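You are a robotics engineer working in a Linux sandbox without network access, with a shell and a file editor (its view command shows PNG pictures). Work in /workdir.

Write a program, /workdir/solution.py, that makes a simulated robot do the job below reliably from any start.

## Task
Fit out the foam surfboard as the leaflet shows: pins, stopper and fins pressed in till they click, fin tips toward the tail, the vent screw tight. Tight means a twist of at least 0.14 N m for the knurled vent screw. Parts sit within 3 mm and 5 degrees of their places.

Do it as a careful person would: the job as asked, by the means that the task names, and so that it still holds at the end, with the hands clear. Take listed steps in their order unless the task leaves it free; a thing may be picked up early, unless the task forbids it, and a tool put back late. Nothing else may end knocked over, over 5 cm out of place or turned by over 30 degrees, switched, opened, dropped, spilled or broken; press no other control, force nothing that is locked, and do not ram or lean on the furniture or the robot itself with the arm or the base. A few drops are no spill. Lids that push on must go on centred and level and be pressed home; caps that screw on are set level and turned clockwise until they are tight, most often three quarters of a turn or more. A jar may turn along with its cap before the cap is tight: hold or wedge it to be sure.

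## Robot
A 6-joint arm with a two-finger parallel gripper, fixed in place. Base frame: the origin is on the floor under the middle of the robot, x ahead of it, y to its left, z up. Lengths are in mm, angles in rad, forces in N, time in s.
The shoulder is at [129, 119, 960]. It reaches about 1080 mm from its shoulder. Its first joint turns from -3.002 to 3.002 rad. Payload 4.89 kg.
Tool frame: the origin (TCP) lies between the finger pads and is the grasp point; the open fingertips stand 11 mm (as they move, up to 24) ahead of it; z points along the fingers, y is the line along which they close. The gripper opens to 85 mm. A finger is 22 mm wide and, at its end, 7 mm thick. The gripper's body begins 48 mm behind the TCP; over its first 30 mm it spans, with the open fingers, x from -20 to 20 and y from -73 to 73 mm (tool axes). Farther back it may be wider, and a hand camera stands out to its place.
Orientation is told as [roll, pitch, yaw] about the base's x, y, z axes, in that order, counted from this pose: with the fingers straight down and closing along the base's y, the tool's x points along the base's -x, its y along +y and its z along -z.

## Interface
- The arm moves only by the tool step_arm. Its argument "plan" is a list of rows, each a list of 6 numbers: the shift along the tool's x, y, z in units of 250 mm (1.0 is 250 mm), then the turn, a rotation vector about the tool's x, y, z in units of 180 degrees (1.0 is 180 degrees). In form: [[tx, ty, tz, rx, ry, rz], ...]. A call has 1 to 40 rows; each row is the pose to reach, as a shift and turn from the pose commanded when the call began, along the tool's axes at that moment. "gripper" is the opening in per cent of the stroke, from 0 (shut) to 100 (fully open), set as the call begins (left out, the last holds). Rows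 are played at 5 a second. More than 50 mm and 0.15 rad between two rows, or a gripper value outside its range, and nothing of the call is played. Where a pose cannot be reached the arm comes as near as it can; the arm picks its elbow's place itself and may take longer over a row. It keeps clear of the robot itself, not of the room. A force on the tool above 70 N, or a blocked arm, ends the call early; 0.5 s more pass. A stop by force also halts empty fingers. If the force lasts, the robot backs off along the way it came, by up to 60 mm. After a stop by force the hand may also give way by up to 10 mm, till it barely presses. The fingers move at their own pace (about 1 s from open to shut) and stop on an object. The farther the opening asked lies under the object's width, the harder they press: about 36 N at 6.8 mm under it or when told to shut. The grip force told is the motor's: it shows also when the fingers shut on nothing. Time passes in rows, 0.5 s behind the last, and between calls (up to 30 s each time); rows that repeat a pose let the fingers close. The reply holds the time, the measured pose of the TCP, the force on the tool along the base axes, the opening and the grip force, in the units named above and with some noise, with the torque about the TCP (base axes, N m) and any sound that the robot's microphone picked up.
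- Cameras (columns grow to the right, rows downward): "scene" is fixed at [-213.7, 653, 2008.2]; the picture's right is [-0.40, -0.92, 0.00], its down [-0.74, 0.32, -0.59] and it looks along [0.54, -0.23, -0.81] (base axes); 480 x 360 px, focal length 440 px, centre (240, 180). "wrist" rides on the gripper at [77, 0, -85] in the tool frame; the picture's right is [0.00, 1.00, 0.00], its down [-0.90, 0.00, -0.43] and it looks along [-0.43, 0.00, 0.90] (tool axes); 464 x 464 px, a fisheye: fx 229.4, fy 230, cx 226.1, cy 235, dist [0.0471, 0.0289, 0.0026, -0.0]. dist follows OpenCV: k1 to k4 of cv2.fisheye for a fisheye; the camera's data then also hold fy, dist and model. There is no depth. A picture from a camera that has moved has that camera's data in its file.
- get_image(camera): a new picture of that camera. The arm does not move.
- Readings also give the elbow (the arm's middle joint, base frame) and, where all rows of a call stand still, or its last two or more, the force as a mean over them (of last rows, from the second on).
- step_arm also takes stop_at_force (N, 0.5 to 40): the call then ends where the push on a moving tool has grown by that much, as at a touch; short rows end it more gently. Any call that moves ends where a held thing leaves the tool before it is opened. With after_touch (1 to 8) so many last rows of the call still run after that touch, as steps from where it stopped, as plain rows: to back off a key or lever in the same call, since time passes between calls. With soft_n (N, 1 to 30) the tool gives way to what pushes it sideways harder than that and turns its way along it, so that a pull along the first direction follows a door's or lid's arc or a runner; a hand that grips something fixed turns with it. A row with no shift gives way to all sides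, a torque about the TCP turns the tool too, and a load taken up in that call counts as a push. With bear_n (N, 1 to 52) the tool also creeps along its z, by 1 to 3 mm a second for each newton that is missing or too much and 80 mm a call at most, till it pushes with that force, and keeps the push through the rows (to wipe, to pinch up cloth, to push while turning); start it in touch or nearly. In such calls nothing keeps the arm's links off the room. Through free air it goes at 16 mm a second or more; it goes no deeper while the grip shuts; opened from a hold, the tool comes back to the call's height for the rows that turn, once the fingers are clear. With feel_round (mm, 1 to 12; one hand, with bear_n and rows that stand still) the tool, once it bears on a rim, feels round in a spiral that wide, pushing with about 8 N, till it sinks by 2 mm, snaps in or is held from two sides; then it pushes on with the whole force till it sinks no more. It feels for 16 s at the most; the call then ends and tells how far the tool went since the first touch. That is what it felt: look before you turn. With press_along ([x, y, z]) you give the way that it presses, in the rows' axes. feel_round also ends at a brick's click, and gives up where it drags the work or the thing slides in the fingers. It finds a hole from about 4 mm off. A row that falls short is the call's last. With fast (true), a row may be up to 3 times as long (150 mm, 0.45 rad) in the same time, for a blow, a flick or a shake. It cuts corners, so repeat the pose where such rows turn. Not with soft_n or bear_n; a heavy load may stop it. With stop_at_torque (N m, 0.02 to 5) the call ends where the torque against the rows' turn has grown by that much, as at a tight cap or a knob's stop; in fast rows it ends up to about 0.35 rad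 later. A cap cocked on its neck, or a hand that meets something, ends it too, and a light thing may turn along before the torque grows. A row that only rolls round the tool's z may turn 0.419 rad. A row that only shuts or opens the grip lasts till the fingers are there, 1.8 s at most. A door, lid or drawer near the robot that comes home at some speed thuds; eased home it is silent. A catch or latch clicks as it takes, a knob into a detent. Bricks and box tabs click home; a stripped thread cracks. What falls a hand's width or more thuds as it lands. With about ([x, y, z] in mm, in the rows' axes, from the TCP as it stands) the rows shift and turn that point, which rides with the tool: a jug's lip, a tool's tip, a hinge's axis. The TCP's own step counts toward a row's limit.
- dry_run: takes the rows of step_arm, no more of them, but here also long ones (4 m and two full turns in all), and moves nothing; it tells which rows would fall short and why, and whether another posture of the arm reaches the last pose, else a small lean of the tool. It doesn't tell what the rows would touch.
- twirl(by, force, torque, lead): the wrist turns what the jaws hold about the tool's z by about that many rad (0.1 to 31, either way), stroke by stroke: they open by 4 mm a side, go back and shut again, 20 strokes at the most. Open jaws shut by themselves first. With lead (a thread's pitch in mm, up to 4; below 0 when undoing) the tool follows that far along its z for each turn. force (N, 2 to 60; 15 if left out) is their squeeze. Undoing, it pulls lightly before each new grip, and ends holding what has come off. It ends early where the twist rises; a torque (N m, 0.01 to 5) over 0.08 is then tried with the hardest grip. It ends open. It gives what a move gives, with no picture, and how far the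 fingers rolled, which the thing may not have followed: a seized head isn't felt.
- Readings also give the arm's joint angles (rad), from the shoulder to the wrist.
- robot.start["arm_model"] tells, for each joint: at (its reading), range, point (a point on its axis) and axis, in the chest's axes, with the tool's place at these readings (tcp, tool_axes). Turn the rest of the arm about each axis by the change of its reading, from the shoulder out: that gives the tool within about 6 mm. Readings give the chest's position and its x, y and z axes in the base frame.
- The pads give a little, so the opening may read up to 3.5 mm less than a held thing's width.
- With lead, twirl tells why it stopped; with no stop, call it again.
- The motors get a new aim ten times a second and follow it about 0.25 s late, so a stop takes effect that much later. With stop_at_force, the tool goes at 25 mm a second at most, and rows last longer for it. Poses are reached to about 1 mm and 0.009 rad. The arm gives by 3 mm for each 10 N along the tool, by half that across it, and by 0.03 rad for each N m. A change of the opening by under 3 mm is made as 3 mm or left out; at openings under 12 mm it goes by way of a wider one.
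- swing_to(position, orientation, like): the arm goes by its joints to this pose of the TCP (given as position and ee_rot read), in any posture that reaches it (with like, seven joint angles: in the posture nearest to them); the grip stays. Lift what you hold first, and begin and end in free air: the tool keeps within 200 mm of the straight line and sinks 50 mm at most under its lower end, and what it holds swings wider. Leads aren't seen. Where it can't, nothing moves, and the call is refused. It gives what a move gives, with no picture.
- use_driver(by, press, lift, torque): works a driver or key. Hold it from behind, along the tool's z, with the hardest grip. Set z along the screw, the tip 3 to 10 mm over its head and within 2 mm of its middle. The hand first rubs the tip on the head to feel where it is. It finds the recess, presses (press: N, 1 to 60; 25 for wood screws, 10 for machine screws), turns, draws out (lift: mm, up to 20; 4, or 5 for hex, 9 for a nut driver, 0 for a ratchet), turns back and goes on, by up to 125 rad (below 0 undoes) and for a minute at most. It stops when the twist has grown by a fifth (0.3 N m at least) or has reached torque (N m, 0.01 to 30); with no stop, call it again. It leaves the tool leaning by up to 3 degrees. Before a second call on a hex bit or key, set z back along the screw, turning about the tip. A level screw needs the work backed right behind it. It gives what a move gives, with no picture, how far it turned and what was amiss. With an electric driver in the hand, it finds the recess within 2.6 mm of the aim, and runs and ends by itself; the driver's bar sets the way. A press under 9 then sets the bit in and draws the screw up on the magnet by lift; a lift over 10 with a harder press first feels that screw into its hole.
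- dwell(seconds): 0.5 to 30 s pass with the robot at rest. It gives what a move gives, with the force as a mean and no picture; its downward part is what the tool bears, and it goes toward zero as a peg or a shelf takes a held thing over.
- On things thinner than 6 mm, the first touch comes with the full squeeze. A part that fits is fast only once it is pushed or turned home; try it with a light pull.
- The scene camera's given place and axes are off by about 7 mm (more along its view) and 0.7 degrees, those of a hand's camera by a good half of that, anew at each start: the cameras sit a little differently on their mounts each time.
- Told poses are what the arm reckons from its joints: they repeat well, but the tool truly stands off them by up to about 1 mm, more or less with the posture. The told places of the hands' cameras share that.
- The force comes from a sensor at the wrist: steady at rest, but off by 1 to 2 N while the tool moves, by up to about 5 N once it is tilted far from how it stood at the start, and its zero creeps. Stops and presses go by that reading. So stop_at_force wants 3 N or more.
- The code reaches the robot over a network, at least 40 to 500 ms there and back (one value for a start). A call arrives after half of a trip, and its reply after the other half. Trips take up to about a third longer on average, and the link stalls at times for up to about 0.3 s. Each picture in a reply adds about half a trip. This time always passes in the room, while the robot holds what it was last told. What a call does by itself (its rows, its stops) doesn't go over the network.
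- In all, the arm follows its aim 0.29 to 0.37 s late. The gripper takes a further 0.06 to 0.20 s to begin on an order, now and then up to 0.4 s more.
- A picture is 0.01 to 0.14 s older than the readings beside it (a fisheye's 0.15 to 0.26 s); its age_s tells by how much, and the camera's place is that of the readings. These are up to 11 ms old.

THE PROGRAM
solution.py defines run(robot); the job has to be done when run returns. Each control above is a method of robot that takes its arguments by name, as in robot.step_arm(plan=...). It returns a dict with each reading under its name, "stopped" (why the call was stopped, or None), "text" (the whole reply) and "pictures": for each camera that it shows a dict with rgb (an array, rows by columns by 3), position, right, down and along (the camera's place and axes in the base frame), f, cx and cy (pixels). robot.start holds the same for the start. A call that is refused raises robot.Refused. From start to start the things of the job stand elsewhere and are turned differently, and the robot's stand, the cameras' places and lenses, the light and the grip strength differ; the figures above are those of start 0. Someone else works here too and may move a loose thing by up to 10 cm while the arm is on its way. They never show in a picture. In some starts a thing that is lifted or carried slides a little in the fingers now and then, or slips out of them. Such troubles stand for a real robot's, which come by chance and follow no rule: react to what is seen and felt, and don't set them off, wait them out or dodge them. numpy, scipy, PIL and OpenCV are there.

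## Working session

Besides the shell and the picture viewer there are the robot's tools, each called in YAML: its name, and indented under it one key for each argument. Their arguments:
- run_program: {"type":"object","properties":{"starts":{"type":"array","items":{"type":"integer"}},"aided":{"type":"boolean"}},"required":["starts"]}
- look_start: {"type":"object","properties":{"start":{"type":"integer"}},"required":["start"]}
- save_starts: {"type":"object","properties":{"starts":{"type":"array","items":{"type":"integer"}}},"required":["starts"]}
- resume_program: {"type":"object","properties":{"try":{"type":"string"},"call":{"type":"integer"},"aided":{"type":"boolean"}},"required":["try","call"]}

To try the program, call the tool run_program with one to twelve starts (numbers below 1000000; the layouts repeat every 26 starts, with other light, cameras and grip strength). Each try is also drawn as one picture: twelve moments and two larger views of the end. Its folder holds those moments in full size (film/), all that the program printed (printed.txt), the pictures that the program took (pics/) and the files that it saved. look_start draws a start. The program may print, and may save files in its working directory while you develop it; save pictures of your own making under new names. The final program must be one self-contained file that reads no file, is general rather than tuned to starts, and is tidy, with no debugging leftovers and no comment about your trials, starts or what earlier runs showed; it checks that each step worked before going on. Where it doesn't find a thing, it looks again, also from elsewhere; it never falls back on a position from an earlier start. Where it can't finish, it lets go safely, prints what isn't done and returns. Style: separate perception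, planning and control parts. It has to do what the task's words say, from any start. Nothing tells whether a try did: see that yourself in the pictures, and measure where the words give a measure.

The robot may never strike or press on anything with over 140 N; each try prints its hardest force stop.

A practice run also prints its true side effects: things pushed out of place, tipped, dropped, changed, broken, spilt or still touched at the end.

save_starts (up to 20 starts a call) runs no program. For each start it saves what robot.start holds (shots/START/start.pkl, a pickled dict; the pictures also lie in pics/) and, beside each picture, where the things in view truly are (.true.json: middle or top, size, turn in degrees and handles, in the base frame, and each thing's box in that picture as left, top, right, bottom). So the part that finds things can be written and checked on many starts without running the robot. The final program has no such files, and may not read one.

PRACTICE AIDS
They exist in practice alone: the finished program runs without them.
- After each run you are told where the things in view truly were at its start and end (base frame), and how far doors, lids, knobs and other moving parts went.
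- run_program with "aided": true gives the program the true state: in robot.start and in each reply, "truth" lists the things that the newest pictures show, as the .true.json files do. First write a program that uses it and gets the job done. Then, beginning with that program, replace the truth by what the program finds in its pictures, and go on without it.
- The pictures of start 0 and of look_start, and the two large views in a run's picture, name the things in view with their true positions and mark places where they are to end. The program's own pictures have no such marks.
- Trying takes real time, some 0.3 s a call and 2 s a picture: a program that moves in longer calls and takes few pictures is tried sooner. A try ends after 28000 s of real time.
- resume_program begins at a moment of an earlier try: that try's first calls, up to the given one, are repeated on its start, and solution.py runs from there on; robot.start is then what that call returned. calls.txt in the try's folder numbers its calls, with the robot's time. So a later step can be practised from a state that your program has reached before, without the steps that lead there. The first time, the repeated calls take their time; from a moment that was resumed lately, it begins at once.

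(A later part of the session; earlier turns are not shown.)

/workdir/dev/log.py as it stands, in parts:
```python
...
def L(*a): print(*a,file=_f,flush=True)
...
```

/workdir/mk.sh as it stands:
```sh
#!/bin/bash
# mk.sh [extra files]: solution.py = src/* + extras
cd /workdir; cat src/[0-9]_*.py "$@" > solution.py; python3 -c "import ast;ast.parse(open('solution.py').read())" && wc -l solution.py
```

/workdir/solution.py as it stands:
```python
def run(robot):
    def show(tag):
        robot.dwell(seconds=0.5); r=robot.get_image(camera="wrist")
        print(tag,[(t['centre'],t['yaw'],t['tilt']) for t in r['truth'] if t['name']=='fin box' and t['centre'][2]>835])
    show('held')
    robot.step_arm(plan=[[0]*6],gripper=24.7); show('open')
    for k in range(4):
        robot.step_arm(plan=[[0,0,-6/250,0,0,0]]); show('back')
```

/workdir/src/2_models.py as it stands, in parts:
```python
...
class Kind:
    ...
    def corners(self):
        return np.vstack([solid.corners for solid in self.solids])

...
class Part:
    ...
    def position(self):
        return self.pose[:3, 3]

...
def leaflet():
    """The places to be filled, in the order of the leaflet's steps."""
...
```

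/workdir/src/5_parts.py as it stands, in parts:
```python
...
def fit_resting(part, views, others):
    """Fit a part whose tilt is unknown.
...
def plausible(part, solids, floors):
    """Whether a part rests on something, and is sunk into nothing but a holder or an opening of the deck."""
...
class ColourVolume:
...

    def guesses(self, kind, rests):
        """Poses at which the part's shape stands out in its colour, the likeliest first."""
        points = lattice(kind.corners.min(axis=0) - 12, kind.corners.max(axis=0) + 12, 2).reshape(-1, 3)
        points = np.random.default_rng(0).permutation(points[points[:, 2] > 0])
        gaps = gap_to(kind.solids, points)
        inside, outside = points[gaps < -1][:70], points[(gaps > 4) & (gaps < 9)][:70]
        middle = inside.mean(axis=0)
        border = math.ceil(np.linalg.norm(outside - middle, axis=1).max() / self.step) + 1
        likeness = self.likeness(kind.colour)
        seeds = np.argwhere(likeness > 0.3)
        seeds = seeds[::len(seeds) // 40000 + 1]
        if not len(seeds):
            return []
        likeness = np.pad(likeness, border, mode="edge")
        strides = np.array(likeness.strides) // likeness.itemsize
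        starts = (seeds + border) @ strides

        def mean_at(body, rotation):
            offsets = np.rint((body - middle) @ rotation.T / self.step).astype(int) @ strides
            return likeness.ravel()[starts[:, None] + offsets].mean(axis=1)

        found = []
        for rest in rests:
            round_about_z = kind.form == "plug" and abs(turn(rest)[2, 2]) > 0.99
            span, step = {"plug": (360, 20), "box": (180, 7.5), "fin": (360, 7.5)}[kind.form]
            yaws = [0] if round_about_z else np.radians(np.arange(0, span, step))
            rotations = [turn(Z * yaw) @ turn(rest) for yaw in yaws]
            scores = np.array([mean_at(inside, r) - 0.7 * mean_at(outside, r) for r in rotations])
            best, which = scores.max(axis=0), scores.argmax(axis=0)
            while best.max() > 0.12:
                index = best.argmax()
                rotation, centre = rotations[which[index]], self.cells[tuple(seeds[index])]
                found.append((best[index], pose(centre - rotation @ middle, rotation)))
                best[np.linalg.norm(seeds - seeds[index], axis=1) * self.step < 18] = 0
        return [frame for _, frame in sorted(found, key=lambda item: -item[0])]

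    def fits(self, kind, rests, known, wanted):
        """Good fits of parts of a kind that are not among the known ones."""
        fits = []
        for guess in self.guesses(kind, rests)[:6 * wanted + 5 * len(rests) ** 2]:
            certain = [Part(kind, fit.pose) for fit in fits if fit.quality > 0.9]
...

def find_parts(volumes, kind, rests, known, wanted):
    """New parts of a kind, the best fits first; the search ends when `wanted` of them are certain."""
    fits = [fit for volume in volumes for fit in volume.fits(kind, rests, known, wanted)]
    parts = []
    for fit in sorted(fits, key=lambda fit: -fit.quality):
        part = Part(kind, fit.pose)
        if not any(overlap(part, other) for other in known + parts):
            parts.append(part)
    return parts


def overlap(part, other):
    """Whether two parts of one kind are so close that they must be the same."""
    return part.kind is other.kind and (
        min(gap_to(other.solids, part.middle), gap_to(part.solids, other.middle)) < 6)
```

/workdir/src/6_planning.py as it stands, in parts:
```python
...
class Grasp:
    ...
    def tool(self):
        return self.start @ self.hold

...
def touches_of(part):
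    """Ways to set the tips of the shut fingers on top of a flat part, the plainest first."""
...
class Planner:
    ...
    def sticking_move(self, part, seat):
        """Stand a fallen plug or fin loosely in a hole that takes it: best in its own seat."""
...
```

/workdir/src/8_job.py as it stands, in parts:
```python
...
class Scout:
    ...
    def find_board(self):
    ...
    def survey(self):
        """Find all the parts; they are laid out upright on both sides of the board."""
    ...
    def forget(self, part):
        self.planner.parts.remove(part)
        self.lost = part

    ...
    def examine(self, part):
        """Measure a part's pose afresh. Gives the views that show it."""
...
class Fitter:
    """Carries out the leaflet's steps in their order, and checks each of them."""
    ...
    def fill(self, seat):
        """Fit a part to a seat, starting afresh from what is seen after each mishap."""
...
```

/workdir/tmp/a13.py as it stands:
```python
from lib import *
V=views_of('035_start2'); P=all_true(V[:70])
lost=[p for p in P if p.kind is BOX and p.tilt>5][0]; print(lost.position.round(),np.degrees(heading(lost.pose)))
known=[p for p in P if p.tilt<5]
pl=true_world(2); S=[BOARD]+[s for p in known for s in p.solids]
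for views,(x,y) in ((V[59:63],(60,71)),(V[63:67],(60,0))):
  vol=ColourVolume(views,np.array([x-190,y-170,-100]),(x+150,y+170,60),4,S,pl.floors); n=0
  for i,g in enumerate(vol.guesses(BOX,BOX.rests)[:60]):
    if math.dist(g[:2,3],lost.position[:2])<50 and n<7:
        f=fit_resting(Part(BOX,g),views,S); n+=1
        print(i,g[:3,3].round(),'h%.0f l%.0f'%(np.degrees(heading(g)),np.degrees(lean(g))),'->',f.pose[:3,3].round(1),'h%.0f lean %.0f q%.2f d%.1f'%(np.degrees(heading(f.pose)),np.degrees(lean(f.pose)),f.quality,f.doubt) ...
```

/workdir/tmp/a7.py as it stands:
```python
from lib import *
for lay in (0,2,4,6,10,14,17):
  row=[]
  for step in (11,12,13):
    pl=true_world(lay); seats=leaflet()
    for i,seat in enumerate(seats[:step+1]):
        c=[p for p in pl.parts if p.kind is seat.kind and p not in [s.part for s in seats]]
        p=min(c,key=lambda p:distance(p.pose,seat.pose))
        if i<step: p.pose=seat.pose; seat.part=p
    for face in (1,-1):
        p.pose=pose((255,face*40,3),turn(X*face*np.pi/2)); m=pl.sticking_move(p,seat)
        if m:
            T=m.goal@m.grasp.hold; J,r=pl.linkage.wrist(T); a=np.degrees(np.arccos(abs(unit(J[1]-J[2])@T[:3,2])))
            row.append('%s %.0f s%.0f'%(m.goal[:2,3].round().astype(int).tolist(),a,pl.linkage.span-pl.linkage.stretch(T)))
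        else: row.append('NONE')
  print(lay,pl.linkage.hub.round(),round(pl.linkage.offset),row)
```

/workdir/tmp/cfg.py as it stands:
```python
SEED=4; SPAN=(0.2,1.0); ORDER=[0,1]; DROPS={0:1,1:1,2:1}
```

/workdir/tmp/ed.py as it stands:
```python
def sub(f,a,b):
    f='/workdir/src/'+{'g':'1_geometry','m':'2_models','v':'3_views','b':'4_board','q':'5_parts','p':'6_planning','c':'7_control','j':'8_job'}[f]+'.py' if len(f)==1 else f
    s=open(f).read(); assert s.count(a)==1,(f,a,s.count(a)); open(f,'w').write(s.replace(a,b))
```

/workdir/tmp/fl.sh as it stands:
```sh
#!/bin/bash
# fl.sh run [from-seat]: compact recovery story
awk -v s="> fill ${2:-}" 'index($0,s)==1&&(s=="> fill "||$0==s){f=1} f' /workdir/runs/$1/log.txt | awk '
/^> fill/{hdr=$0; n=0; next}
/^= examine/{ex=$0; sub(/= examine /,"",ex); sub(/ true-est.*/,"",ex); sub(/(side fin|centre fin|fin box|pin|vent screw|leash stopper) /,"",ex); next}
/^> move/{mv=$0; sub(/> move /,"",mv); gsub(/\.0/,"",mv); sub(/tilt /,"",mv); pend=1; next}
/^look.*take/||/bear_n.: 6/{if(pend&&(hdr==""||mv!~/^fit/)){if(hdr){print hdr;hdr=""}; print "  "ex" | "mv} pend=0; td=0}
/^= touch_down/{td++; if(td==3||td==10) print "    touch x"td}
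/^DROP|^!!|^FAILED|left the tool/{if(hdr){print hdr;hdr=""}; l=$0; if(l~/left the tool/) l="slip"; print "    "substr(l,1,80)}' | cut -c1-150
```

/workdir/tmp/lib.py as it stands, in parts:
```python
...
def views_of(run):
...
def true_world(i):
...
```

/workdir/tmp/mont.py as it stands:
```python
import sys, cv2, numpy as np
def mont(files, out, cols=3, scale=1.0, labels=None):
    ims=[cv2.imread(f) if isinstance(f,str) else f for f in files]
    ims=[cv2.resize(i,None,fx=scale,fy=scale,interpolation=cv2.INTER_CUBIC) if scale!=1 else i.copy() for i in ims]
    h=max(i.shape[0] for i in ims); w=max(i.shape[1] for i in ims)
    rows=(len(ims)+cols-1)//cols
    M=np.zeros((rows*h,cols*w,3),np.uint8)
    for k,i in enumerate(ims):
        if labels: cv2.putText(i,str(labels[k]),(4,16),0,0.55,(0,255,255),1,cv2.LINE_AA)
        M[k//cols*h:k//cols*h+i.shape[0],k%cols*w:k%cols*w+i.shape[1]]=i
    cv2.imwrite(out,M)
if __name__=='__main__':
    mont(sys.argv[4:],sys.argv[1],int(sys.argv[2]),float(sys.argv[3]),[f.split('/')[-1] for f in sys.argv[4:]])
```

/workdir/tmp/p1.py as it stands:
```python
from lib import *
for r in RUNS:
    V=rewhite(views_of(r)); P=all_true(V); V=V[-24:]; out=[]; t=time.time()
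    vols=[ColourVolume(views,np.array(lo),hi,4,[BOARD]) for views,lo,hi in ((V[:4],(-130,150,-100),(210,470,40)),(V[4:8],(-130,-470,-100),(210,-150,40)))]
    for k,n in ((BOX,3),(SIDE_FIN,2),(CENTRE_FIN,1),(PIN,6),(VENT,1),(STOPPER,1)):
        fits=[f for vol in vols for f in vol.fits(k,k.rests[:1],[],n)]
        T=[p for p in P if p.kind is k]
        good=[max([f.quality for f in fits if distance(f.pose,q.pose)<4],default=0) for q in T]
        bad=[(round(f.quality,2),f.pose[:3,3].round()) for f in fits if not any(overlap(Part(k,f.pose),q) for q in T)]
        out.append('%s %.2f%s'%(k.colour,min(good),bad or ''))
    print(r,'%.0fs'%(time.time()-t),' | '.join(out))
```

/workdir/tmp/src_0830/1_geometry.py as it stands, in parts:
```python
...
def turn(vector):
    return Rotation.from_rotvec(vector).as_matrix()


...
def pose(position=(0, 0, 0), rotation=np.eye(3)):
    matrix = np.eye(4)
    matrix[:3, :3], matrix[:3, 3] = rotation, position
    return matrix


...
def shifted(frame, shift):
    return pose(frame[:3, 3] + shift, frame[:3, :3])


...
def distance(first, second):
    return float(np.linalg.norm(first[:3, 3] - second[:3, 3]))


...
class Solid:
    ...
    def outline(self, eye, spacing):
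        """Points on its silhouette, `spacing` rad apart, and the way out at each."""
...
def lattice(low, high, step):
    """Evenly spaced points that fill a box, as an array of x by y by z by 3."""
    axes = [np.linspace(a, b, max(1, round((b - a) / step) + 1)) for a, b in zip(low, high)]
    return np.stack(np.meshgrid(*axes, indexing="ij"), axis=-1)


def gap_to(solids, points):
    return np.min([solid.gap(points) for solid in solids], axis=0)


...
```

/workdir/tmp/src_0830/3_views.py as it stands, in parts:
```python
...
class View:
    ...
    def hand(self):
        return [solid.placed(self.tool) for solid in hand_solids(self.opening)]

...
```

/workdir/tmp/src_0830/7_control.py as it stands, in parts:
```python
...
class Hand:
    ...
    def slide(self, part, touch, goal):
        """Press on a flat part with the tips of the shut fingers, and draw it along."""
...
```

```bash
cd /workdir/tmp; python3 - <<'E'
s=open('/workdir/src/5_parts.py').read()
a=s.index('    def guesses('); b=s.index('def find_parts')
s=s[:a]+'''    def guesses(self, kind, rests):
        """Poses at which the part's shape stands out in its colour, the likeliest first."""
        likeness = self.likeness(kind.colour)
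        seeds = np.argwhere(likeness > 0.3)
        seeds = seeds[::len(seeds) // 40000 + 1]
        if not len(seeds):
            return []
        border = math.ceil(np.linalg.norm(np.ptp(kind.corners, axis=0) + 24) / self.step)
        likeness = np.pad(likeness, border, mode="edge")
        strides = np.array(likeness.strides) // likeness.itemsize
        starts = (seeds + border) @ strides

        def mean_at(points):
            return likeness.ravel()[starts[:, None] + np.rint(points / self.step).astype(int) @ strides].mean(axis=1)

        found = []
        for rest in map(turn, rests):
            inside, outside = probes(kind, rest[2, 2] > 0.9)
            middle = inside.mean(axis=0)
            span, step = {"plug": (360, 20), "box": (180, 7.5), "fin": (360, 7.5)}[kind.form]
            round_about_z = kind.form == "plug" and abs(rest[2, 2]) > 0.99
            rotations = [turn(Z * math.radians(yaw)) @ rest for yaw in np.arange(0, 1 if round_about_z else span, step)]
            scores = np.array([mean_at((inside - middle) @ r.T) - 0.7 * mean_at((outside - middle) @ r.T)
                               for r in rotations])
            best, which = scores.max(axis=0), scores.argmax(axis=0)
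            while best.max() > 0.12:
                index = best.argmax()
                rotation, centre = rotations[which[index]], self.cells[tuple(seeds[index])]
                found.append((best[index], pose(centre - rotation @ middle, rotation)))
                best[np.linalg.norm(seeds - seeds[index], axis=1) * self.step < 18] = 0
        return [frame for _, frame in sorted(found, key=lambda item: -item[0])]

    def fits(self, kind, rests, known, wanted):
        """Good fits of parts of a kind that are not among the known ones."""
        fits, certain = [], []

        def is_new(frame):
            return not any(overlap(Part(kind, frame), other) for other in known + certain)

        for guess in filter(is_new, self.guesses(kind, rests)[:6 * wanted + 5 * len(rests) ** 2]):
            fit = fit_resting(Part(kind, guess), self.views, self.solids)
            if fit.good and is_new(fit.pose) and plausible(Part(kind, fit.pose), self.solids, self.floors):
                fits.append(fit)
                if fit.quality > 0.9:
                    certain.append(Part(kind, fit.pose))
            if len(certain) == wanted:
                break
        return fits


def probes(kind, sunk):
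    """Points inside a part, and points close round it; if it may be sunk, only those above its origin."""
    points = lattice(kind.corners.min(axis=0) - 12, kind.corners.max(axis=0) + 12, 2).reshape(-1, 3)
    points = np.random.default_rng(0).permutation(points[points[:, 2] > 0] if sunk else points)
    gaps = gap_to(kind.solids, points)
    return points[gaps < -1][:70], points[(gaps > 4) & (gaps < 9)][:70]


'''+s[b:]
open('/workdir/src/5_parts.py','w').write(s)
E
python3 a13.py; sed -i 's/4,\[BOARD\]) for/4,[BOARD],[]) for/' p1.py; python3 p1.py
```

```text
[-46.  70.  17.] 0.05597396120033095
2 [-55.  72.  12.] h150 l70 -> [-58.2  73.8  14.3] h153 lean 70 q0.90 d0.2 True [np.False_, np.False_]
5 [-52.  76.   5.] h0 l180 -> [-53.4  76.8   7.6] h-67 lean 180 q0.54 d0.4 True [np.False_, np.False_]
15 [-51.  77.  14.] h142 l70 -> [-53.7  76.4   1.9] h153 lean 0 q0.49 d0.4 False [np.False_, np.False_]
16 [-68.  84.   9.] h0 l180 -> [-74.8  88.    7.6] h-51 lean 180 q0.51 d0.4 True [np.False_, np.False_]
20 [-39.  64.  16.] h150 l70 -> [-58.2  73.8  14.3] h153 lean 70 q0.90 d0.2 True [np.False_, np.False_]
22 [-71.  80.  16.] h150 l70 -> [-58.2  73.8  14.3] h153 lean 70 q0.90 d0.2 True [np.False_, np.False_]
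23 [-36.  68.   9.] h0 l180 -> [-36.2  67.9   7.8] h46 lean 180 q0.49 d0.5 True [np.False_, np.False_]
3 [-51.  73.  12.] h150 l70 -> [-58.4  73.9  14.7] h153 lean 70 q0.92 d0.2 True [np.False_, np.False_]
8 [-48.  77.   5.] h0 l180 -> [-55.3  77.7   8.6] h-84 lean 180 q0.58 d0.3 True [np.False_, np.False_]
11 [-64.  85.   9.] h0 l180 -> [-55.3  77.7   8.6] h-87 lean 180 q0.58 d0.3 True [np.False_, np.False_]
13 [-51.  78.  26.] h142 l70 -> [-55.8  78.2  20. ] h149 lean 70 q0.23 d0.5 True [np.False_, np.False_]
15 [-67.  81.  16.] h150 l70 -> [-58.4  73.9  14.7] h153 lean 70 q0.92 d0.2 True [np.False_, np.False_]
18 [-19.  39.  12.] h120 l70 -> [-10.9  37.7  16.6] h137 lean 74 q0.21 d0.4 False [np.False_, np.True_]
19 [-32.  65.   5.] h0 l180 -> [-34.1  67.    8.4] h-58 lean 180 q0.49 d0.6 True [np.False_, np.False_]
013_start0 6s black 0.99 | teal 0.81 | orange 0.90 | red 1.00 | brass 0.86 | green 1.00
013_start2 6s black 0.97 | teal 0.88 | orange 0.87 | red 1.00 | brass 0.96 | green 1.00
013_start14 5s black 0.96 | teal 0.83 | orange 0.94 | red 0.99 | brass 0.95 | green 1.00
014_start1 7s black 0.99 | teal 0.80 | orange 0.82 | red 1.00 | brass 0.92 | green 1.00
014_start5 7s black 1.00 | teal 0.83 | orange 0.90 | red 1.00 | brass 0.82 | green 1.00
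014_start6 7s black 0.91 | teal 0.83 | orange 0.82 | red 1.00 | brass 0.86 | green 1.00
014_start11 7s black 0.98 | teal 0.88 | orange 0.64 | red 1.00 | brass 0.83 | green 1.00
014_start17 6s black 0.97 | teal 0.86 | orange 0.89 | red 1.00 | brass 0.87 | green 1.00
014_start22 6s black 0.96 | teal 0.86 | orange 0.86 | red 1.00 | brass 0.91 | green 1.00
014_start45 7s black 0.96 | teal 0.85 | orange 0.83 | red 1.00 | brass 0.78 | green 1.00
```

```bash
cd /workdir; cat > dev/tip.py <<'E'
# boxes tipped on their side on purpose (development only)
def work(self):
    self.scout.find_board(); self.scout.survey()
    for i,way in TIPS.items():
        seat=self.seats[i]; L('> fill tip')
        try:
            part=max((p for p in self.planner.parts if p.kind is BOX and p.position[2]<-20),key=lambda p:p.position[1]); self.scout.examine(part)
            touch=[t for t in touches_of(part) if abs((t.tool[:3,3]-part.position)[1]-9*way)<4][0]
            L('DROP tip'); self.hand.slide(part,touch,shifted(part.pose,Y*way*22))
            self.scout.forget(part)
        except Mishap as e: L('FAILED tip',e)
        try: self.fill(seat)
        except (Unfinished,Mishap) as e:
            print('FAILED',seat.name,e); L('FAILED',e); return
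Fitter.work=work
E
echo 'TIPS={0:1,1:-1}' > tmp/cfg.py; ./mk.sh dev/log.py dev/t1.py tmp/cfg.py dev/tip.py
```

```text
2002 solution.py
```

run_program:
  starts: [4,14]
  aided: true

```text
start 4: the program ran to its end; ended at 330 s after 237 calls; force stops 0; side effects: none; picture: runs/037_start4/film.png
truly, at the start (base frame, mm): fin box middle [672.0, 62.0, 752.0], turned -78.0 degrees; fin box middle [660.0, 168.0, 752.0], turned -90.0 degrees; fin box middle [655.0, 258.0, 752.0], turned -89.0 degrees; push pin middle [641.0, -395.0, 765.0], turned -90.0 degrees; push pin middle [641.0, -455.0, 765.0], turned -90.0 degrees; push pin middle [691.0, -395.0, 765.0], turned -90.0 degrees; push pin middle [691.0, -455.0, 765.0], turned -90.0 degrees; push pin middle [741.0, -395.0, 765.0], turned -90.0 degrees; push pin middle [741.0, -455.0, 765.0], turned -90.0 degrees; knurled vent screw middle [796.0, -395.0, 769.0], turned -90.0 degrees; leash stopper middle [796.0, -455.0, 768.0], turned -90.0 degrees; centre fin middle [821.0, 250.0, 810.0], turned -90.0 degrees; side fin middle [821.0, 190.0, 805.0], turned -90.0 degrees; side fin middle [821.0, 130.0, 805.0], turned -90.0 degrees
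truly, at the end (base frame, mm): fin box middle [672.0, 62.0, 752.0], turned -78.0 degrees; fin box middle [691.0, -130.0, 826.0], turned -90.0 degrees; fin box middle [811.0, -8.0, 826.0], turned -90.0 degrees; push pin middle [641.0, -395.0, 765.0], turned -90.0 degrees; push pin middle [641.0, -455.0, 765.0], turned -90.0 degrees; push pin middle [691.0, -395.0, 765.0], turned -90.0 degrees; push pin middle [691.0, -455.0, 765.0], turned -90.0 degrees; push pin middle [741.0, -395.0, 765.0], turned -90.0 degrees; push pin middle [741.0, -455.0, 765.0], turned -90.0 degrees; knurled vent screw middle [796.0, -395.0, 769.0], turned -90.0 degrees; leash stopper middle [796.0, -455.0, 768.0], turned -90.0 degrees; centre fin middle [821.0, 250.0, 810.0], turned -90.0 degrees; side fin middle [821.0, 190.0, 805.0], turned -90.0 degrees; side fin middle [821.0, 130.0, 805.0], turned -90.0 degrees
Not done: right fin box, centre rear pin, centre front pin, left rear pin, left front pin, right rear pin, right front pin, vent screw, leash stopper, right fin, left fin, centre fin

start 14: the program ran to its end; ended at 331 s after 209 calls; force stops 0; side effects: none; picture: runs/037_start14/film.png
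truly, at the start (base frame, mm): fin box middle [582.0, -474.0, 752.0], turned -147.0 degrees; fin box middle [576.0, -345.0, 752.0], turned -145.0 degrees; fin box middle [658.0, -259.0, 752.0], turned -117.0 degrees; push pin middle [174.0, -733.0, 765.0], turned -135.0 degrees; push pin middle [132.0, -775.0, 765.0], turned -135.0 degrees; push pin middle [209.0, -768.0, 765.0], turned -135.0 degrees; push pin middle [167.0, -810.0, 765.0], turned -135.0 degrees; push pin middle [245.0, -803.0, 765.0], turned -135.0 degrees; push pin middle [202.0, -846.0, 765.0], turned -135.0 degrees; knurled vent screw middle [284.0, -842.0, 769.0], turned -135.0 degrees; leash stopper middle [241.0, -885.0, 768.0], turned -135.0 degrees; centre fin middle [757.0, -404.0, 810.0], turned -135.0 degrees; side fin middle [715.0, -446.0, 805.0], turned -135.0 degrees; side fin middle [673.0, -488.0, 805.0], turned -135.0 degrees
truly, at the end (base frame, mm): fin box middle [582.0, -474.0, 752.0], turned -147.0 degrees; fin box middle [396.0, -580.0, 826.0], turned -135.0 degrees; fin box middle [568.0, -579.0, 826.0], turned -135.0 degrees; leash stopper middle [241.0, -885.0, 768.0], turned -135.0 degrees; centre fin middle [757.0, -404.0, 810.0], turned -135.0 degrees; side fin middle [715.0, -446.0, 805.0], turned -135.0 degrees; side fin middle [673.0, -488.0, 805.0], turned -135.0 degrees
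Not done: right fin box, centre rear pin, centre front pin, left rear pin, left front pin, right rear pin, right front pin, vent screw, leash stopper, right fin, left fin, centre fin
```

```bash
cd /workdir; for s in 4 14; do echo == $s; tmp/fl.sh 037_start$s; done
```

```text
== 4
> fill tip
    DROP tip
> fill tip
    DROP tip
> fill left fin box
  q0.78 [-34.7, 386.7, -74.9] h1.2 lean69.9 | lay [-20, -0] yaw1 -> [-70, 0] yaw-0 at [-45, 71, 19] w8  6s
  q0.77 [-44.9, 77.3, 15.2] h1.8 lean6.6 | fit [7, 0] yaw2 -> [0, 0] yaw-0 at [120, 122, 0] w34  0s
    touch x3
== 14
> fill tip
    DROP tip
> fill tip
    DROP tip
> fill left fin box
  q0.69 [-32.9, 389.9, -74.7] h18.1 lean69.9 | lay [-19, -6] yaw18 -> [-70, 0] yaw-0 at [-45, 71, 19] w8  3s
  q0.65 [-45.0, 76.8, 15.5] h1.1 lean0.0 | fit [0, -0] yaw1 -> [0, 0] yaw-0 at [120, 122, 0] w34  0s
```

```bash
cd /workdir; awk '/> fill left/{f=1} f' runs/037_start4/log.txt | grep "^=" | cut -c1-230; grep -h "= examine.*fin box.*, 1[45]\.[0-9]\]" runs/03[2-7]_*/log.txt | grep -v "lean[167][0-9]" | cut -c11-120
```

```text
= examine q0.75 fin box [-34.7, 386.8, -74.8] h1.2 lean69.9 true-est ([-0.5, 3.8, 3.3], 70)
= examine q0.78 fin box [-34.7, 386.7, -74.9] h1.2 lean69.9 true-est ([-0.5, 3.8, 3.5], 70)
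= take fin box [-34.6, 386.7, -74.9] h1.2 lean69.9 true-est ([-0.6, 3.8, 3.5], 70)
= examine q0.77 fin box [-44.9, 77.3, 15.2] h1.8 lean6.6 true-est ([-0.2, -0.8, 0.3], 0)
= take fin box [-45.1, 77.7, 15.5] h1.8 lean6.6 true-est ([-0.0, -1.1, -0.0], 0)
= check_hold firm q0.74 [-0.1, 0.3, -1.2] [-0.1, -0.3, -0.1] | loose q0.75 [-0.1, 0.1, -1.4] [-2.4, -0.8, -0.1] | true-prior ([0.3, -1.3, 0.1], 7)
= touch_down [0.0, 0.0, 0.0] depth 2.7 true ([0.3, -1.2, 1.2], 7)
= check_hold firm q0.74 [0.2, -0.1, -0.2] [-0.1, -0.2, 0.1] | loose q0.77 [0.4, -0.2, -0.1] [-2.4, -0.4, 0.1] | true-prior ([0.5, -1.7, 1.3], 7)
= touch_down [-1.5, 0.0, 0.0] depth 2.8 true ([-0.5, -1.5, 1.4], 7)
= check_hold firm q0.71 [-0.1, 0.1, -0.4] [-0.1, -0.1, -0.0] | loose q0.75 [-0.0, -0.1, -0.3] [-2.6, -0.3, -0.0] | true-prior ([-0.6, -1.8, 1.5], 7)
= touch_down [0.0, -1.5, 0.0] depth 3.4 true ([-0.7, -1.6, 1.9], 6)
= check_hold firm q0.71 [0.1, 0.1, 0.4] [-0.0, -0.2, -0.0] | loose q0.73 [0.0, -0.2, 0.9] [-2.4, -0.3, -0.0] | true-prior ([0.5, -1.5, 2.0], 6)
= touch_down [0.0, 1.5, 0.0] depth 9.3 true ([-0.8, -1.1, 1.8], 7)
= sits_right q1.00 [0.3, 0.6, -1.4] [0.0, -0.1, -0.1] true ([-0.2, -0.4, -0.5], 0)
q0.80 fin box [-9.7, 143.2, 15.0] h-177.1 lean0.0 true-est ([0.3, 0.4, 0.0], 0)
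q0.80 fin box [-9.7, 143.3, 15.0] h-177.1 lean0.0 true-est ([0.3, 0.4, -0.0], 0)
q0.76 fin box [8.1, 13.7, 15.0] h1.5 lean0.0 true-est ([0.4, -0.3, 0.5], 0)
q0.74 fin box [8.2, 13.7, 15.0] h1.5 lean0.0 true-est ([0.2, -0.4, 0.4], 0)
q0.79 fin box [94.7, 179.5, 15.1] h179.5 lean0.0 true-est ([0.8, -0.2, 0.3], 0)
q0.79 fin box [94.6, 179.6, 15.1] h179.4 lean0.0 true-est ([0.8, -0.2, 0.3], 0)
q0.76 fin box [-7.1, 116.5, 15.1] h-14.1 lean0.0 true-est ([-0.3, -1.3, 0.8], 0)
q0.73 fin box [-7.2, 116.5, 15.1] h-14.1 lean0.0 true-est ([-0.3, -1.3, 0.7], 0)
q0.89 fin box [248.3, 21.4, 14.9] h-33.4 lean0.0 true-est ([0.4, -0.2, 0.1], 0)
q0.89 fin box [248.3, 21.4, 15.1] h-33.4 lean0.0 true-est ([0.3, -0.2, -0.1], 0)
q0.72 fin box [237.4, -23.3, 15.4] h175.8 lean8.0 true-est ([0.6, -0.0, -0.4], 0)
q0.66 fin box [237.3, -23.4, 15.0] h175.8 lean0.0 true-est ([0.7, 0.1, 0.0], 0)
q0.71 fin box [236.1, 43.4, 15.4] h179.6 lean0.0 true-est ([0.2, 0.0, -0.7], 0)
q0.68 fin box [236.0, 43.5, 15.4] h179.6 lean0.0 true-est ([0.3, -0.1, -0.7], 0)
q0.72 fin box [-27.3, 53.7, 15.0] h-51.3 lean0.0 true-est ([0.2, -0.0, 0.4], 0)
q0.83 fin box [-47.7, 74.2, 15.3] h161.5 lean0.0 true-est ([-0.5, -0.5, 0.2], 0)
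q0.84 fin box [-47.5, 74.1, 15.3] h161.5 lean0.0 true-est ([-0.7, -0.4, 0.1], 0)
q0.78 fin box [-9.3, 140.4, 15.4] h-7.8 lean0.0 true-est ([1.1, 0.3, -0.3], 0)
q0.77 fin box [-9.3, 140.3, 15.1] h-7.7 lean0.0 true-est ([1.2, 0.4, 0.0], 0)
q0.65 fin box [-45.0, 76.8, 15.5] h1.1 lean0.0 true-est ([1.1, -1.6, 0.2], 0)
q0.77 fin box [-44.9, 77.3, 15.2] h1.8 lean6.6 true-est ([-0.2, -0.8, 0.3], 0)
```

```bash
cd /workdir/tmp; python3 - <<'E'
from ed import sub
sub('q','''    A tilt that it can rest at is preferred, most of all down on the bench, where shadows blur its outline.
''','''    A tilt that it can rest at is preferred, most of all where shadows blur the outline: down on the bench,
    and round a black box.
''')
sub('q','''    allowance = 0.25 if level.good and free.pose[2, 3] < -20 else 0.07
''','''    allowance = 0.25 if level.good and (kind is BOX or free.pose[2, 3] < -20) else 0.07
''')
E
python3 a7.py; cd ..; echo 'SEED=5; SPAN=(0.2,1.0); ORDER=[0,1,2,3,4,5,6,7,8,11,12,13]; DROPS={11:1,12:1,13:1}' > tmp/cfg.py; ./mk.sh dev/log.py dev/t1.py tmp/cfg.py dev/drop.py
```

```text
0 [-648.   87.  130.] 134 ['[0, 0] 38 s78', '[0, 0] 39 s112', '[0, 0] 38 s90', '[0, 0] 39 s112', '[0, 0] 38 s90', '[0, 0] 39 s112']
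2 [-531.  330.  130.] 134 ['[0, 0] 56 s23', '[0, 0] 59 s49', '[0, 0] 57 s34', '[0, 0] 59 s49', '[0, 0] 57 s34', '[0, 0] 59 s49']
4 [-631.  130.  130.] 134 ['[0, 0] 41 s72', '[0, 0] 43 s104', '[0, 0] 41 s83', '[0, 0] 43 s104', '[0, 0] 41 s83', '[0, 0] 43 s104']
6 [-549.  188.  130.] 134 ['[0, 0] 49 s108', '[0, 0] 51 s138', '[0, 0] 49 s119', '[0, 0] 51 s138', '[0, 0] 49 s119', '[0, 0] 51 s137']
10 [-531.  130.  130.] 134 ['[0, 0] 47 s157', '[120, -122] 48 s16', '[0, 0] 47 s169', '[0, 0] 49 s188', '[0, 0] 47 s168', '[0, 0] 49 s188']
14 [-649.  173.  130.] 134 ['[0, 0] 42 s34', '[0, 0] 44 s66', '[0, 0] 43 s45', '[0, 0] 44 s66', '[0, 0] 43 s45', '[0, 0] 44 s66']
17 [-431.  230.  130.] 134 ['[0, 0] 59 s167', '[120, -122] 58 s19', '[0, 0] 60 s177', '[0, 0] 62 s192', '[0, 0] 60 s177', '[0, 0] 62 s192']
2020 solution.py
```

run_program:
  starts: [0,4,17]
  aided: true

```text
start 0: the program ran to its end; ended at 1380 s after 974 calls; force stops 0; side effects: none; picture: runs/038_start0/film.png
truly, at the start (base frame, mm): fin box middle [391.0, 549.0, 752.0], turned -36.0 degrees; fin box middle [336.0, 595.0, 752.0], turned -50.0 degrees; fin box middle [276.0, 650.0, 752.0], turned -42.0 degrees; push pin middle [732.0, 174.0, 765.0], turned -45.0 degrees; push pin middle [775.0, 132.0, 765.0], turned -45.0 degrees; push pin middle [768.0, 210.0, 765.0], turned -45.0 degrees; push pin middle [810.0, 167.0, 765.0], turned -45.0 degrees; push pin middle [803.0, 245.0, 765.0], turned -45.0 degrees; push pin middle [846.0, 203.0, 765.0], turned -45.0 degrees; knurled vent screw middle [842.0, 284.0, 769.0], turned -45.0 degrees; leash stopper middle [884.0, 241.0, 768.0], turned -45.0 degrees; centre fin middle [403.0, 757.0, 810.0], turned -45.0 degrees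; side fin middle [446.0, 715.0, 805.0], turned -45.0 degrees; side fin middle [488.0, 673.0, 805.0], turned -45.0 degrees
truly, at the end (base frame, mm): fin box middle [581.0, 397.0, 826.0], turned -45.0 degrees; fin box middle [579.0, 568.0, 826.0], turned -45.0 degrees; fin box middle [751.0, 395.0, 826.0], turned -45.0 degrees; push pin middle [535.0, 352.0, 835.0], turned -45.0 degrees; push pin middle [797.0, 441.0, 835.0], turned -45.0 degrees; push pin middle [534.0, 523.0, 835.0], turned -45.0 degrees; push pin middle [706.0, 350.0, 835.0], turned -45.0 degrees; push pin middle [626.0, 442.0, 835.0], turned -45.0 degrees; push pin middle [624.0, 613.0, 835.0], turned -45.0 degrees; knurled vent screw middle [842.0, 284.0, 769.0], turned -45.0 degrees; leash stopper middle [884.0, 241.0, 768.0], turned -45.0 degrees; centre fin middle [573.0, 390.0, 886.0], turned -45.0 degrees; side fin middle [745.0, 547.0, 833.0], turned -138.0 degrees; side fin middle [744.0, 389.0, 881.0], turned -45.0 degrees
left fin box: the fin box was moved
right fin: dropped on purpose
right fin: the fingers did not close on the side fin
left fin: dropped on purpose
left fin: the side fin is not where it was
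FAILED left fin the left fin could not be fitted
centre fin: dropped on purpose
Not done: vent screw, leash stopper, left fin

start 4: the program ran to its end; ended at 1308 s after 905 calls; force stops 0; side effects: grom fin centre on the floor; picture: runs/038_start4/film.png
truly, at the start (base frame, mm): fin box middle [672.0, 62.0, 752.0], turned -78.0 degrees; fin box middle [660.0, 168.0, 752.0], turned -90.0 degrees; fin box middle [655.0, 258.0, 752.0], turned -89.0 degrees; push pin middle [641.0, -395.0, 765.0], turned -90.0 degrees; push pin middle [641.0, -455.0, 765.0], turned -90.0 degrees; push pin middle [691.0, -395.0, 765.0], turned -90.0 degrees; push pin middle [691.0, -455.0, 765.0], turned -90.0 degrees; push pin middle [741.0, -395.0, 765.0], turned -90.0 degrees; push pin middle [741.0, -455.0, 765.0], turned -90.0 degrees; knurled vent screw middle [796.0, -395.0, 769.0], turned -90.0 degrees; leash stopper middle [796.0, -455.0, 768.0], turned -90.0 degrees; centre fin middle [821.0, 250.0, 810.0], turned -90.0 degrees; side fin middle [821.0, 190.0, 805.0], turned -90.0 degrees; side fin middle [821.0, 130.0, 805.0], turned -90.0 degrees
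truly, at the end (base frame, mm): fin box middle [811.0, -252.0, 826.0], turned -90.0 degrees; fin box middle [691.0, -130.0, 826.0], turned -90.0 degrees; fin box middle [811.0, -8.0, 826.0], turned -90.0 degrees; push pin middle [627.0, -130.0, 835.0], turned -90.0 degrees; push pin middle [875.0, -252.0, 835.0], turned -90.0 degrees; push pin middle [747.0, -8.0, 835.0], turned -90.0 degrees; push pin middle [747.0, -252.0, 835.0], turned -91.0 degrees; push pin middle [755.0, -130.0, 835.0], turned -90.0 degrees; push pin middle [875.0, -8.0, 835.0], turned -90.0 degrees; knurled vent screw middle [796.0, -395.0, 769.0], turned -90.0 degrees; leash stopper middle [796.0, -455.0, 768.0], turned -90.0 degrees; side fin middle [801.0, -8.0, 881.0], turned -90.0 degrees; side fin middle [801.0, -252.0, 881.0], turned -90.0 degrees; leaflet middle [999.0, -579.0, 873.0], turned -102.0 degrees
left fin box: the fin box was moved
right fin: dropped on purpose
right fin: the side fin is not where it was
left fin: dropped on purpose
left fin: the fingers did not close on the side fin
centre fin: dropped on purpose
FAILED centre fin not found: centre fin
Not done: vent screw, leash stopper, centre fin

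start 17: the program ran to its end; ended at 997 s after 731 calls; force stops 0; side effects: grom fin centre on the floor; picture: runs/038_start17/film.png
truly, at the start (base frame, mm): fin box middle [515.0, -32.0, 752.0], turned -90.0 degrees; fin box middle [440.0, 70.0, 752.0], turned -90.0 degrees; fin box middle [455.0, 151.0, 752.0], turned -69.0 degrees; push pin middle [441.0, -495.0, 765.0], turned -90.0 degrees; push pin middle [441.0, -555.0, 765.0], turned -90.0 degrees; push pin middle [491.0, -495.0, 765.0], turned -90.0 degrees; push pin middle [491.0, -555.0, 765.0], turned -90.0 degrees; push pin middle [541.0, -495.0, 765.0], turned -90.0 degrees; push pin middle [541.0, -555.0, 765.0], turned -90.0 degrees; knurled vent screw middle [596.0, -495.0, 769.0], turned -90.0 degrees; leash stopper middle [596.0, -555.0, 768.0], turned -90.0 degrees; centre fin middle [621.0, 150.0, 810.0], turned -90.0 degrees; side fin middle [621.0, 90.0, 805.0], turned -90.0 degrees; side fin middle [621.0, 30.0, 805.0], turned -90.0 degrees
truly, at the end (base frame, mm): fin box middle [611.0, -352.0, 826.0], turned -90.0 degrees; fin box middle [491.0, -230.0, 826.0], turned -90.0 degrees; fin box middle [611.0, -108.0, 826.0], turned -90.0 degrees; push pin middle [427.0, -230.0, 835.0], turned -90.0 degrees; push pin middle [675.0, -352.0, 835.0], turned -90.0 degrees; push pin middle [547.0, -108.0, 835.0], turned -90.0 degrees; push pin middle [547.0, -352.0, 835.0], turned -90.0 degrees; push pin middle [555.0, -230.0, 835.0], turned -90.0 degrees; push pin middle [675.0, -108.0, 835.0], turned -90.0 degrees; knurled vent screw middle [596.0, -495.0, 769.0], turned -90.0 degrees; leash stopper middle [596.0, -555.0, 768.0], turned -90.0 degrees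; side fin middle [601.0, -108.0, 881.0], turned -90.0 degrees; side fin middle [601.0, -352.0, 881.0], turned -90.0 degrees; leaflet middle [843.0, -697.0, 873.0], turned -73.0 degrees
right fin: dropped on purpose
right fin: the side fin is not where it was
left fin: dropped on purpose
centre fin: dropped on purpose
FAILED centre fin not found: centre fin
Not done: vent screw, leash stopper, centre fin
```

```bash
cd /workdir; for s in 0 4 17; do echo == $s; tmp/fl.sh 038_start$s; done
```

```text
== 0
> fill left fin box
    !! take Lost('the fin box was moved')
  q0.89 [-39.2, 259.9, -75.2] h175.0 lean0.0 | fit [0, -0] yaw-5 -> [0, 0] yaw-0 at [120, 122, 0] w34  0s
> fill right fin
    DROP at [123. -26. 110.]
  q0.95 [113.5, -58.8, 4.2] h5.9 lean82.3 | stick [-8, -1] yaw81 -> [90, -0] yaw-105 at [0, 0, 8] w71  0s
    !! take Lost('the fingers did not close on the side fin')
  q0.92 [111.2, -45.1, 3.9] h15.9 lean83.9 | stick [-6, -2] yaw91 -> [90, -0] yaw-105 at [0, 0, 8] w71  0s
  q0.98 [-0.9, -0.6, 7.0] h-179.7 lean0.0 | fit [-0, -0] yaw-180 -> [0, 0] yaw-0 at [120, -122, 8] w7  0s
> fill left fin
    DROP at [134. 271. 102.]
  q0.79 [229.2, 282.3, -74.2] h-31.0 lean90.0 | slide [-12, -12] yaw0 -> [-12, -12] yaw0 at [279, 342, -74] w0  1s
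    !! examine Lost('the side fin is not where it was')
  q0.88 [242.3, 287.3, -88.3] h1.6 lean90.0 | slide [-12, -12] yaw0 -> [-12, -12] yaw0 at [272, 317, -88] w0  1s
  q0.97 [271.0, 316.0, -87.8] h0.5 lean90.0 | lay [0, 0] yaw-112 -> [-0, -0] yaw-22 at [185, 0, 6] w57  0s
  q0.98 [183.3, -0.5, 3.0] h90.8 lean90.0 | lay [1, 0] yaw-14 -> [-0, -0] yaw-15 at [185, 0, 6] w71  0s
  q0.98 [182.5, 1.4, 3.0] h87.8 lean90.0 | lay [1, -0] yaw-17 -> [-0, -0] yaw-15 at [185, 0, 6] w71  0s
  q0.96 [181.8, 1.4, 2.7] h87.9 lean90.0 | lay [1, -0] yaw-17 -> [-0, -0] yaw-15 at [185, 0, 6] w71  0s
  q0.98 [182.5, 0.6, 3.2] h88.0 lean90.0 | lay [1, -0] yaw-17 -> [-0, -0] yaw-15 at [185, 0, 6] w71  0s
  q0.98 [181.5, 1.3, 2.9] h87.7 lean90.0 | lay [1, -0] yaw-18 -> [-0, -0] yaw-15 at [185, 0, 6] w71  0s
  q0.98 [182.1, 1.6, 2.7] h87.9 lean90.0 | lay [0, 0] yaw-17 -> [-0, -0] yaw-15 at [185, 0, 6] w71  0s
  q0.97 [182.0, 1.0, 3.0] h88.0 lean90.0 | lay [1, -0] yaw-17 -> [-0, -0] yaw-15 at [185, 0, 6] w71  0s
  q0.99 [182.6, 0.6, 2.8] h87.9 lean90.0 | lay [1, -0] yaw-17 -> [-0, -0] yaw-15 at [185, 0, 6] w71  0s
  q0.98 [182.2, 1.3, 3.1] h87.6 lean90.0 | lay [1, -0] yaw-18 -> [-0, -0] yaw-15 at [185, 0, 6] w71  0s
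    !! fill Unfinished('the left fin could not be fitted')
    FAILED the left fin could not be fitted
> fill centre fin
    DROP at [ 73. 201. 109.]
  q0.93 [48.6, 283.2, -86.6] h110.0 lean90.0 | stick [1, 0] yaw37 -> [90, 0] yaw-74 at [0, 0, 8] w71  0s
  q0.98 [-0.0, 0.1, 9.0] h-0.2 lean2.0 | fit [-1, -2] yaw-0 -> [0, 0] yaw-0 at [0, 0, 8] w7  0s
== 4
> fill left fin box
    !! take Lost('the fin box was moved')
  q0.86 [-39.1, 294.4, -74.9] h2.4 lean0.0 | fit [0, -0] yaw2 -> [0, 0] yaw-0 at [120, 122, 0] w34  0s
> fill right fin box
  q0.89 [-19.0, 192.2, -74.6] h12.5 lean0.0 | drag [-5, -31] yaw10 -> [-5, -31] yaw10 at [-19, 222, -75] w34  12s
  q0.87 [-18.8, 217.4, -74.8] h7.3 lean0.0 | fit [0, 0] yaw7 -> [0, 0] yaw-0 at [120, -122, 0] w34  0s
> fill right fin
    DROP at [122. -75. 110.]
  q0.89 [131.9, -101.1, 10.5] h-5.8 lean90.0 | slide [-0, -0] yaw0 -> [-0, -0] yaw0 at [162, -11, 10] w0  1s
    !! examine Lost('the side fin is not where it was')
  q0.95 [156.2, -37.5, 3.5] h-7.4 lean84.2 | stick [-6, 1] yaw68 -> [90, -0] yaw-105 at [0, 0, 8] w71  0s
  q0.98 [-1.1, 0.3, 7.0] h-179.5 lean0.0 | fit [0, -0] yaw-179 -> [0, 0] yaw-0 at [120, -122, 8] w7  0s
> fill left fin
    DROP at [123. 146. 102.]
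  q0.94 [124.1, 138.5, 12.8] h4.3 lean94.0 | lay [4, -2] yaw69 -> [0, 0] yaw-22 at [285, -70, 6] w57  0s
    !! take Lost('the fingers did not close on the side fin')
  q0.95 [127.7, 140.7, 12.9] h5.4 lean93.8 | slide [-0, 0] yaw0 -> [-0, 0] yaw0 at [128, 131, 13] w0  1s
  q0.93 [131.9, 136.7, 13.0] h4.7 lean94.8 | lay [5, -2] yaw70 -> [0, 0] yaw-22 at [285, -70, 6] w57  1s
  q0.95 [285.8, -69.9, 2.4] h-89.7 lean90.0 | stick [-0, -0] yaw-14 -> [90, -0] yaw-105 at [0, 0, 8] w71  0s
  q0.98 [-0.2, -0.1, 6.9] h-179.5 lean0.0 | fit [0, -0] yaw-179 -> [0, 0] yaw-0 at [120, 122, 8] w7  0s
> fill centre fin
    DROP at [ 51. 246. 101.]
    !! examine Lost('the centre fin is not where it was')
    !! examine Lost('the centre fin is not where it was')
    !! examine Lost('the centre fin is not where it was')
    !! examine Lost('the centre fin is not where it was')
    !! fill Unfinished('not found: centre fin')
    FAILED not found: centre fin
== 17
> fill right fin box
  q0.88 [24.7, 198.5, -74.7] h-0.2 lean0.0 | drag [-12, -10] yaw-1 -> [-12, -10] yaw-1 at [-5, 228, -75] w34  7s
  q0.87 [-4.8, 226.8, -74.8] h-1.9 lean0.0 | fit [0, -0] yaw-2 -> [0, 0] yaw-0 at [120, -122, 0] w34  0s
> fill right fin
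    DROP at [123. -75. 109.]
  q0.90 [146.1, -81.5, 10.8] h-6.0 lean90.0 | slide [-0, -0] yaw0 -> [-0, -0] yaw0 at [156, -12, 11] w0  1s
    !! examine Lost('the side fin is not where it was')
  q0.94 [154.0, -38.8, 4.0] h-7.8 lean84.2 | stick [-6, 1] yaw60 -> [90, -0] yaw-112 at [0, 0, 8] w57  0s
  q0.91 [-0.9, 0.0, 7.1] h-179.7 lean0.0 | fit [0, -0] yaw-180 -> [0, 0] yaw-0 at [120, -122, 8] w7  0s
> fill left fin
    DROP at [124. 147. 101.]
  q0.96 [119.4, 121.7, 13.9] h-0.1 lean8.1 | fit [-0, -8] yaw-0 -> [0, 0] yaw-0 at [120, 122, 8] w7  0s
> fill centre fin
    DROP at [ 51. 247. 101.]
    !! fill Unfinished('not found: centre fin')
    FAILED not found: centre fin
```

```bash
cd /workdir; awk '/> fill centre fin$/{f=1} f' runs/038_start17/log.txt | grep -A6 -B3 "^DROP" | cut -c1-220;  awk '/> fill centre fin$/{f=1} f' runs/038_start4/log.txt | grep -A4 -B2 "^DROP" | cut -c1-220; grep -n "^look" runs/038_start17/log.txt | tail -33 | head -3; grep -n "^look" runs/038_start4/log.txt | tail -42 | head -12 | cut -c1-60
```

```text
 #624 step_arm 6 {'stop_at_force': 15} t 833.4 p [140.6 379.7   8.8] F [-1.4, 0.2, 0.2] T [-0.03, -0.22, -0.03] w 6.4 
 #625 step_arm 4  t 835.1 p [140.5 379.7 101.2] F [-1.4, 0.1, -0.1] T [-0.01, -0.23, -0.02] w 6.4 
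 #626 step_arm 7  t 837.2 p [ 50.7 246.7 100.9] F [-1.1, 0.5, 0.7] T [-0.06, -0.17, -0.01] w 6.4 
DROP at [ 51. 247. 101.]
 #627 step_arm 3 {'gripper': 37.6} t 838.5 p [ 12.7 188.7 100.5] F [-1.1, 0.4, 1.2] T [-0.05, -0.16, -0.02] w 32.0 heard: thud, thud
 #628 step_arm 1 {'gripper': 0.0} t 840.2 p [ 12.8 188.8 100.5] F [-1.1, 0.5, 1.3] T [-0.06, -0.15, -0.02] w 0.0 mean force: [-1.02, 0.57, 1.28] | heard: thud
 #629 step_arm 1 {'gripper': 37.6} t 841.8 p [ 12.8 188.8 100.5] F [-1.2, 0.5, 1.3] T [-0.06, -0.18, -0.02] w 32.0 mean force: [-1.04, 0.56, 1.3]
 #630 step_arm 3 {'stop_at_force': 12} t 843.1 p [ 12.9 188.7 112.5] F [-1.6, 0.1, 0.9] T [-0.02, -0.24, -0.03] w 32.0 
 #631 step_arm 12 {'stop_at_force': 12} t 846.3 p [ 12.6 189.  157.9] F [-1.3, 0.3, 0.5] T [-0.04, -0.2, -0.03] w 32.0 
> scan 60 189 ['centre fin']
 #768 step_arm 4  t 1098.4 p [139.6 379.3 101.8] F [-0.5, -0.1, -1.6] T [0.02, -0.06, 0.0] w 6.4 
 #769 step_arm 7  t 1100.6 p [ 51.3 245.8 101.1] F [0.0, 0.8, -1.4] T [-0.1, 0.04, 0.02] w 6.4 
DROP at [ 51. 246. 101.]
 #770 step_arm 3 {'gripper': 37.6} t 1102.1 p [ 12.8 188.7 102. ] F [-0.1, 0.5, -0.8] T [-0.08, 0.01, 0.02] w 32.0 heard: thud, thud
 #771 step_arm 1 {'gripper': 0.0} t 1103.7 p [ 12.9 188.6 102.2] F [0.1, 0.3, -0.8] T [-0.02, 0.03, 0.01] w 0.0 mean force: [0.24, 0.53, -0.91] | heard: thud, thud
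 #772 step_arm 1 {'gripper': 37.6} t 1105.3 p [ 12.9 188.6 102.2] F [0.4, 0.6, -1.1] T [-0.08, 0.08, 0.01] w 32.0 mean force: [0.35, 0.51, -0.95]
 #773 step_arm 3 {'stop_at_force': 12} t 1106.8 p [ 12.9 188.8 114. ] F [-0.3, 0.1, -1.2] T [-0.01, -0.04, 0.01] w 32.0 
617:look 119 take < g < advance < fill
634:look 120 peek < scan < g < search
636:look 121 peek < scan < g < search
749:look 145 peek < close_views < examine < g
754:look 146 take < g < advance < fill
771:look 147 peek < scan < g < search
773:look 148 peek < scan < g < search
775:look 149 peek < scan < g < search
777:look 150 peek < scan < g < search
780:look 151 peek < scan < g < search
783:look 152 peek < scan < g < search
785:look 153 peek < scan < g < search
787:look 154 peek < scan < g < search
791:look 155 peek < scan < g < search
793:look 156 peek < scan < g < search
```

```bash
cd /workdir/tmp; cat > a17.py <<'E'
from lib import *
lay=0; step=12
pl=true_world(lay); seats=leaflet()
for i,seat in enumerate(seats[:step+1]):
    c=[p for p in pl.parts if p.kind is seat.kind and p not in [s.part for s in seats]]
    p=min(c,key=lambda p:distance(p.pose,seat.pose))
    if i<step: p.pose=seat.pose; seat.part=p
V=views_of('038_start0'); 
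for face in (1,-1):
  for pos in ((182,0),(255,0)):
    row=[]
    for h in (0,45,88,135,180,-90):
        p.pose=pose((*pos,3),turn(Z*np.radians(h))@turn(X*face*np.pi/2)); m=pl.sticking_move(p,seat); row.append(m and (m.goal[:2,3].round().tolist(),round(m.grasp.width)))
    print(face,pos,row)
E
python3 a17.py; grep "= examine" ../runs/038_start0/log.txt | sed -n '/271.0/,$p' | head -3
```

```text
1 (182, 0) [([0.0, 0.0], 71), ([0.0, 0.0], 71), None, ([0.0, 0.0], 71), ([0.0, 0.0], 71), ([0.0, 0.0], 71)]
1 (255, 0) [([0.0, 0.0], 71), None, None, None, ([0.0, 0.0], 71), ([0.0, 0.0], 71)]
-1 (182, 0) [([0.0, 0.0], 57), ([0.0, 0.0], 57), ([0.0, 0.0], 71), None, ([0.0, 0.0], 57), ([0.0, 0.0], 71)]
-1 (255, 0) [([0.0, 0.0], 57), ([0.0, 0.0], 57), ([0.0, 0.0], 71), ([0.0, 0.0], 71), None, None]
= examine q0.97 side fin [271.0, 316.0, -87.8] h0.5 lean90.0 true-est ([-20.1, -41.8, -42.5], 91)
= examine q0.98 side fin [183.3, -0.5, 3.0] h90.8 lean90.0 true-est ([42.5, -19.5, -43.2], 91)
= examine q0.98 side fin [182.5, 1.4, 3.0] h87.8 lean90.0 true-est ([42.1, -22.1, -43.3], 91)
```

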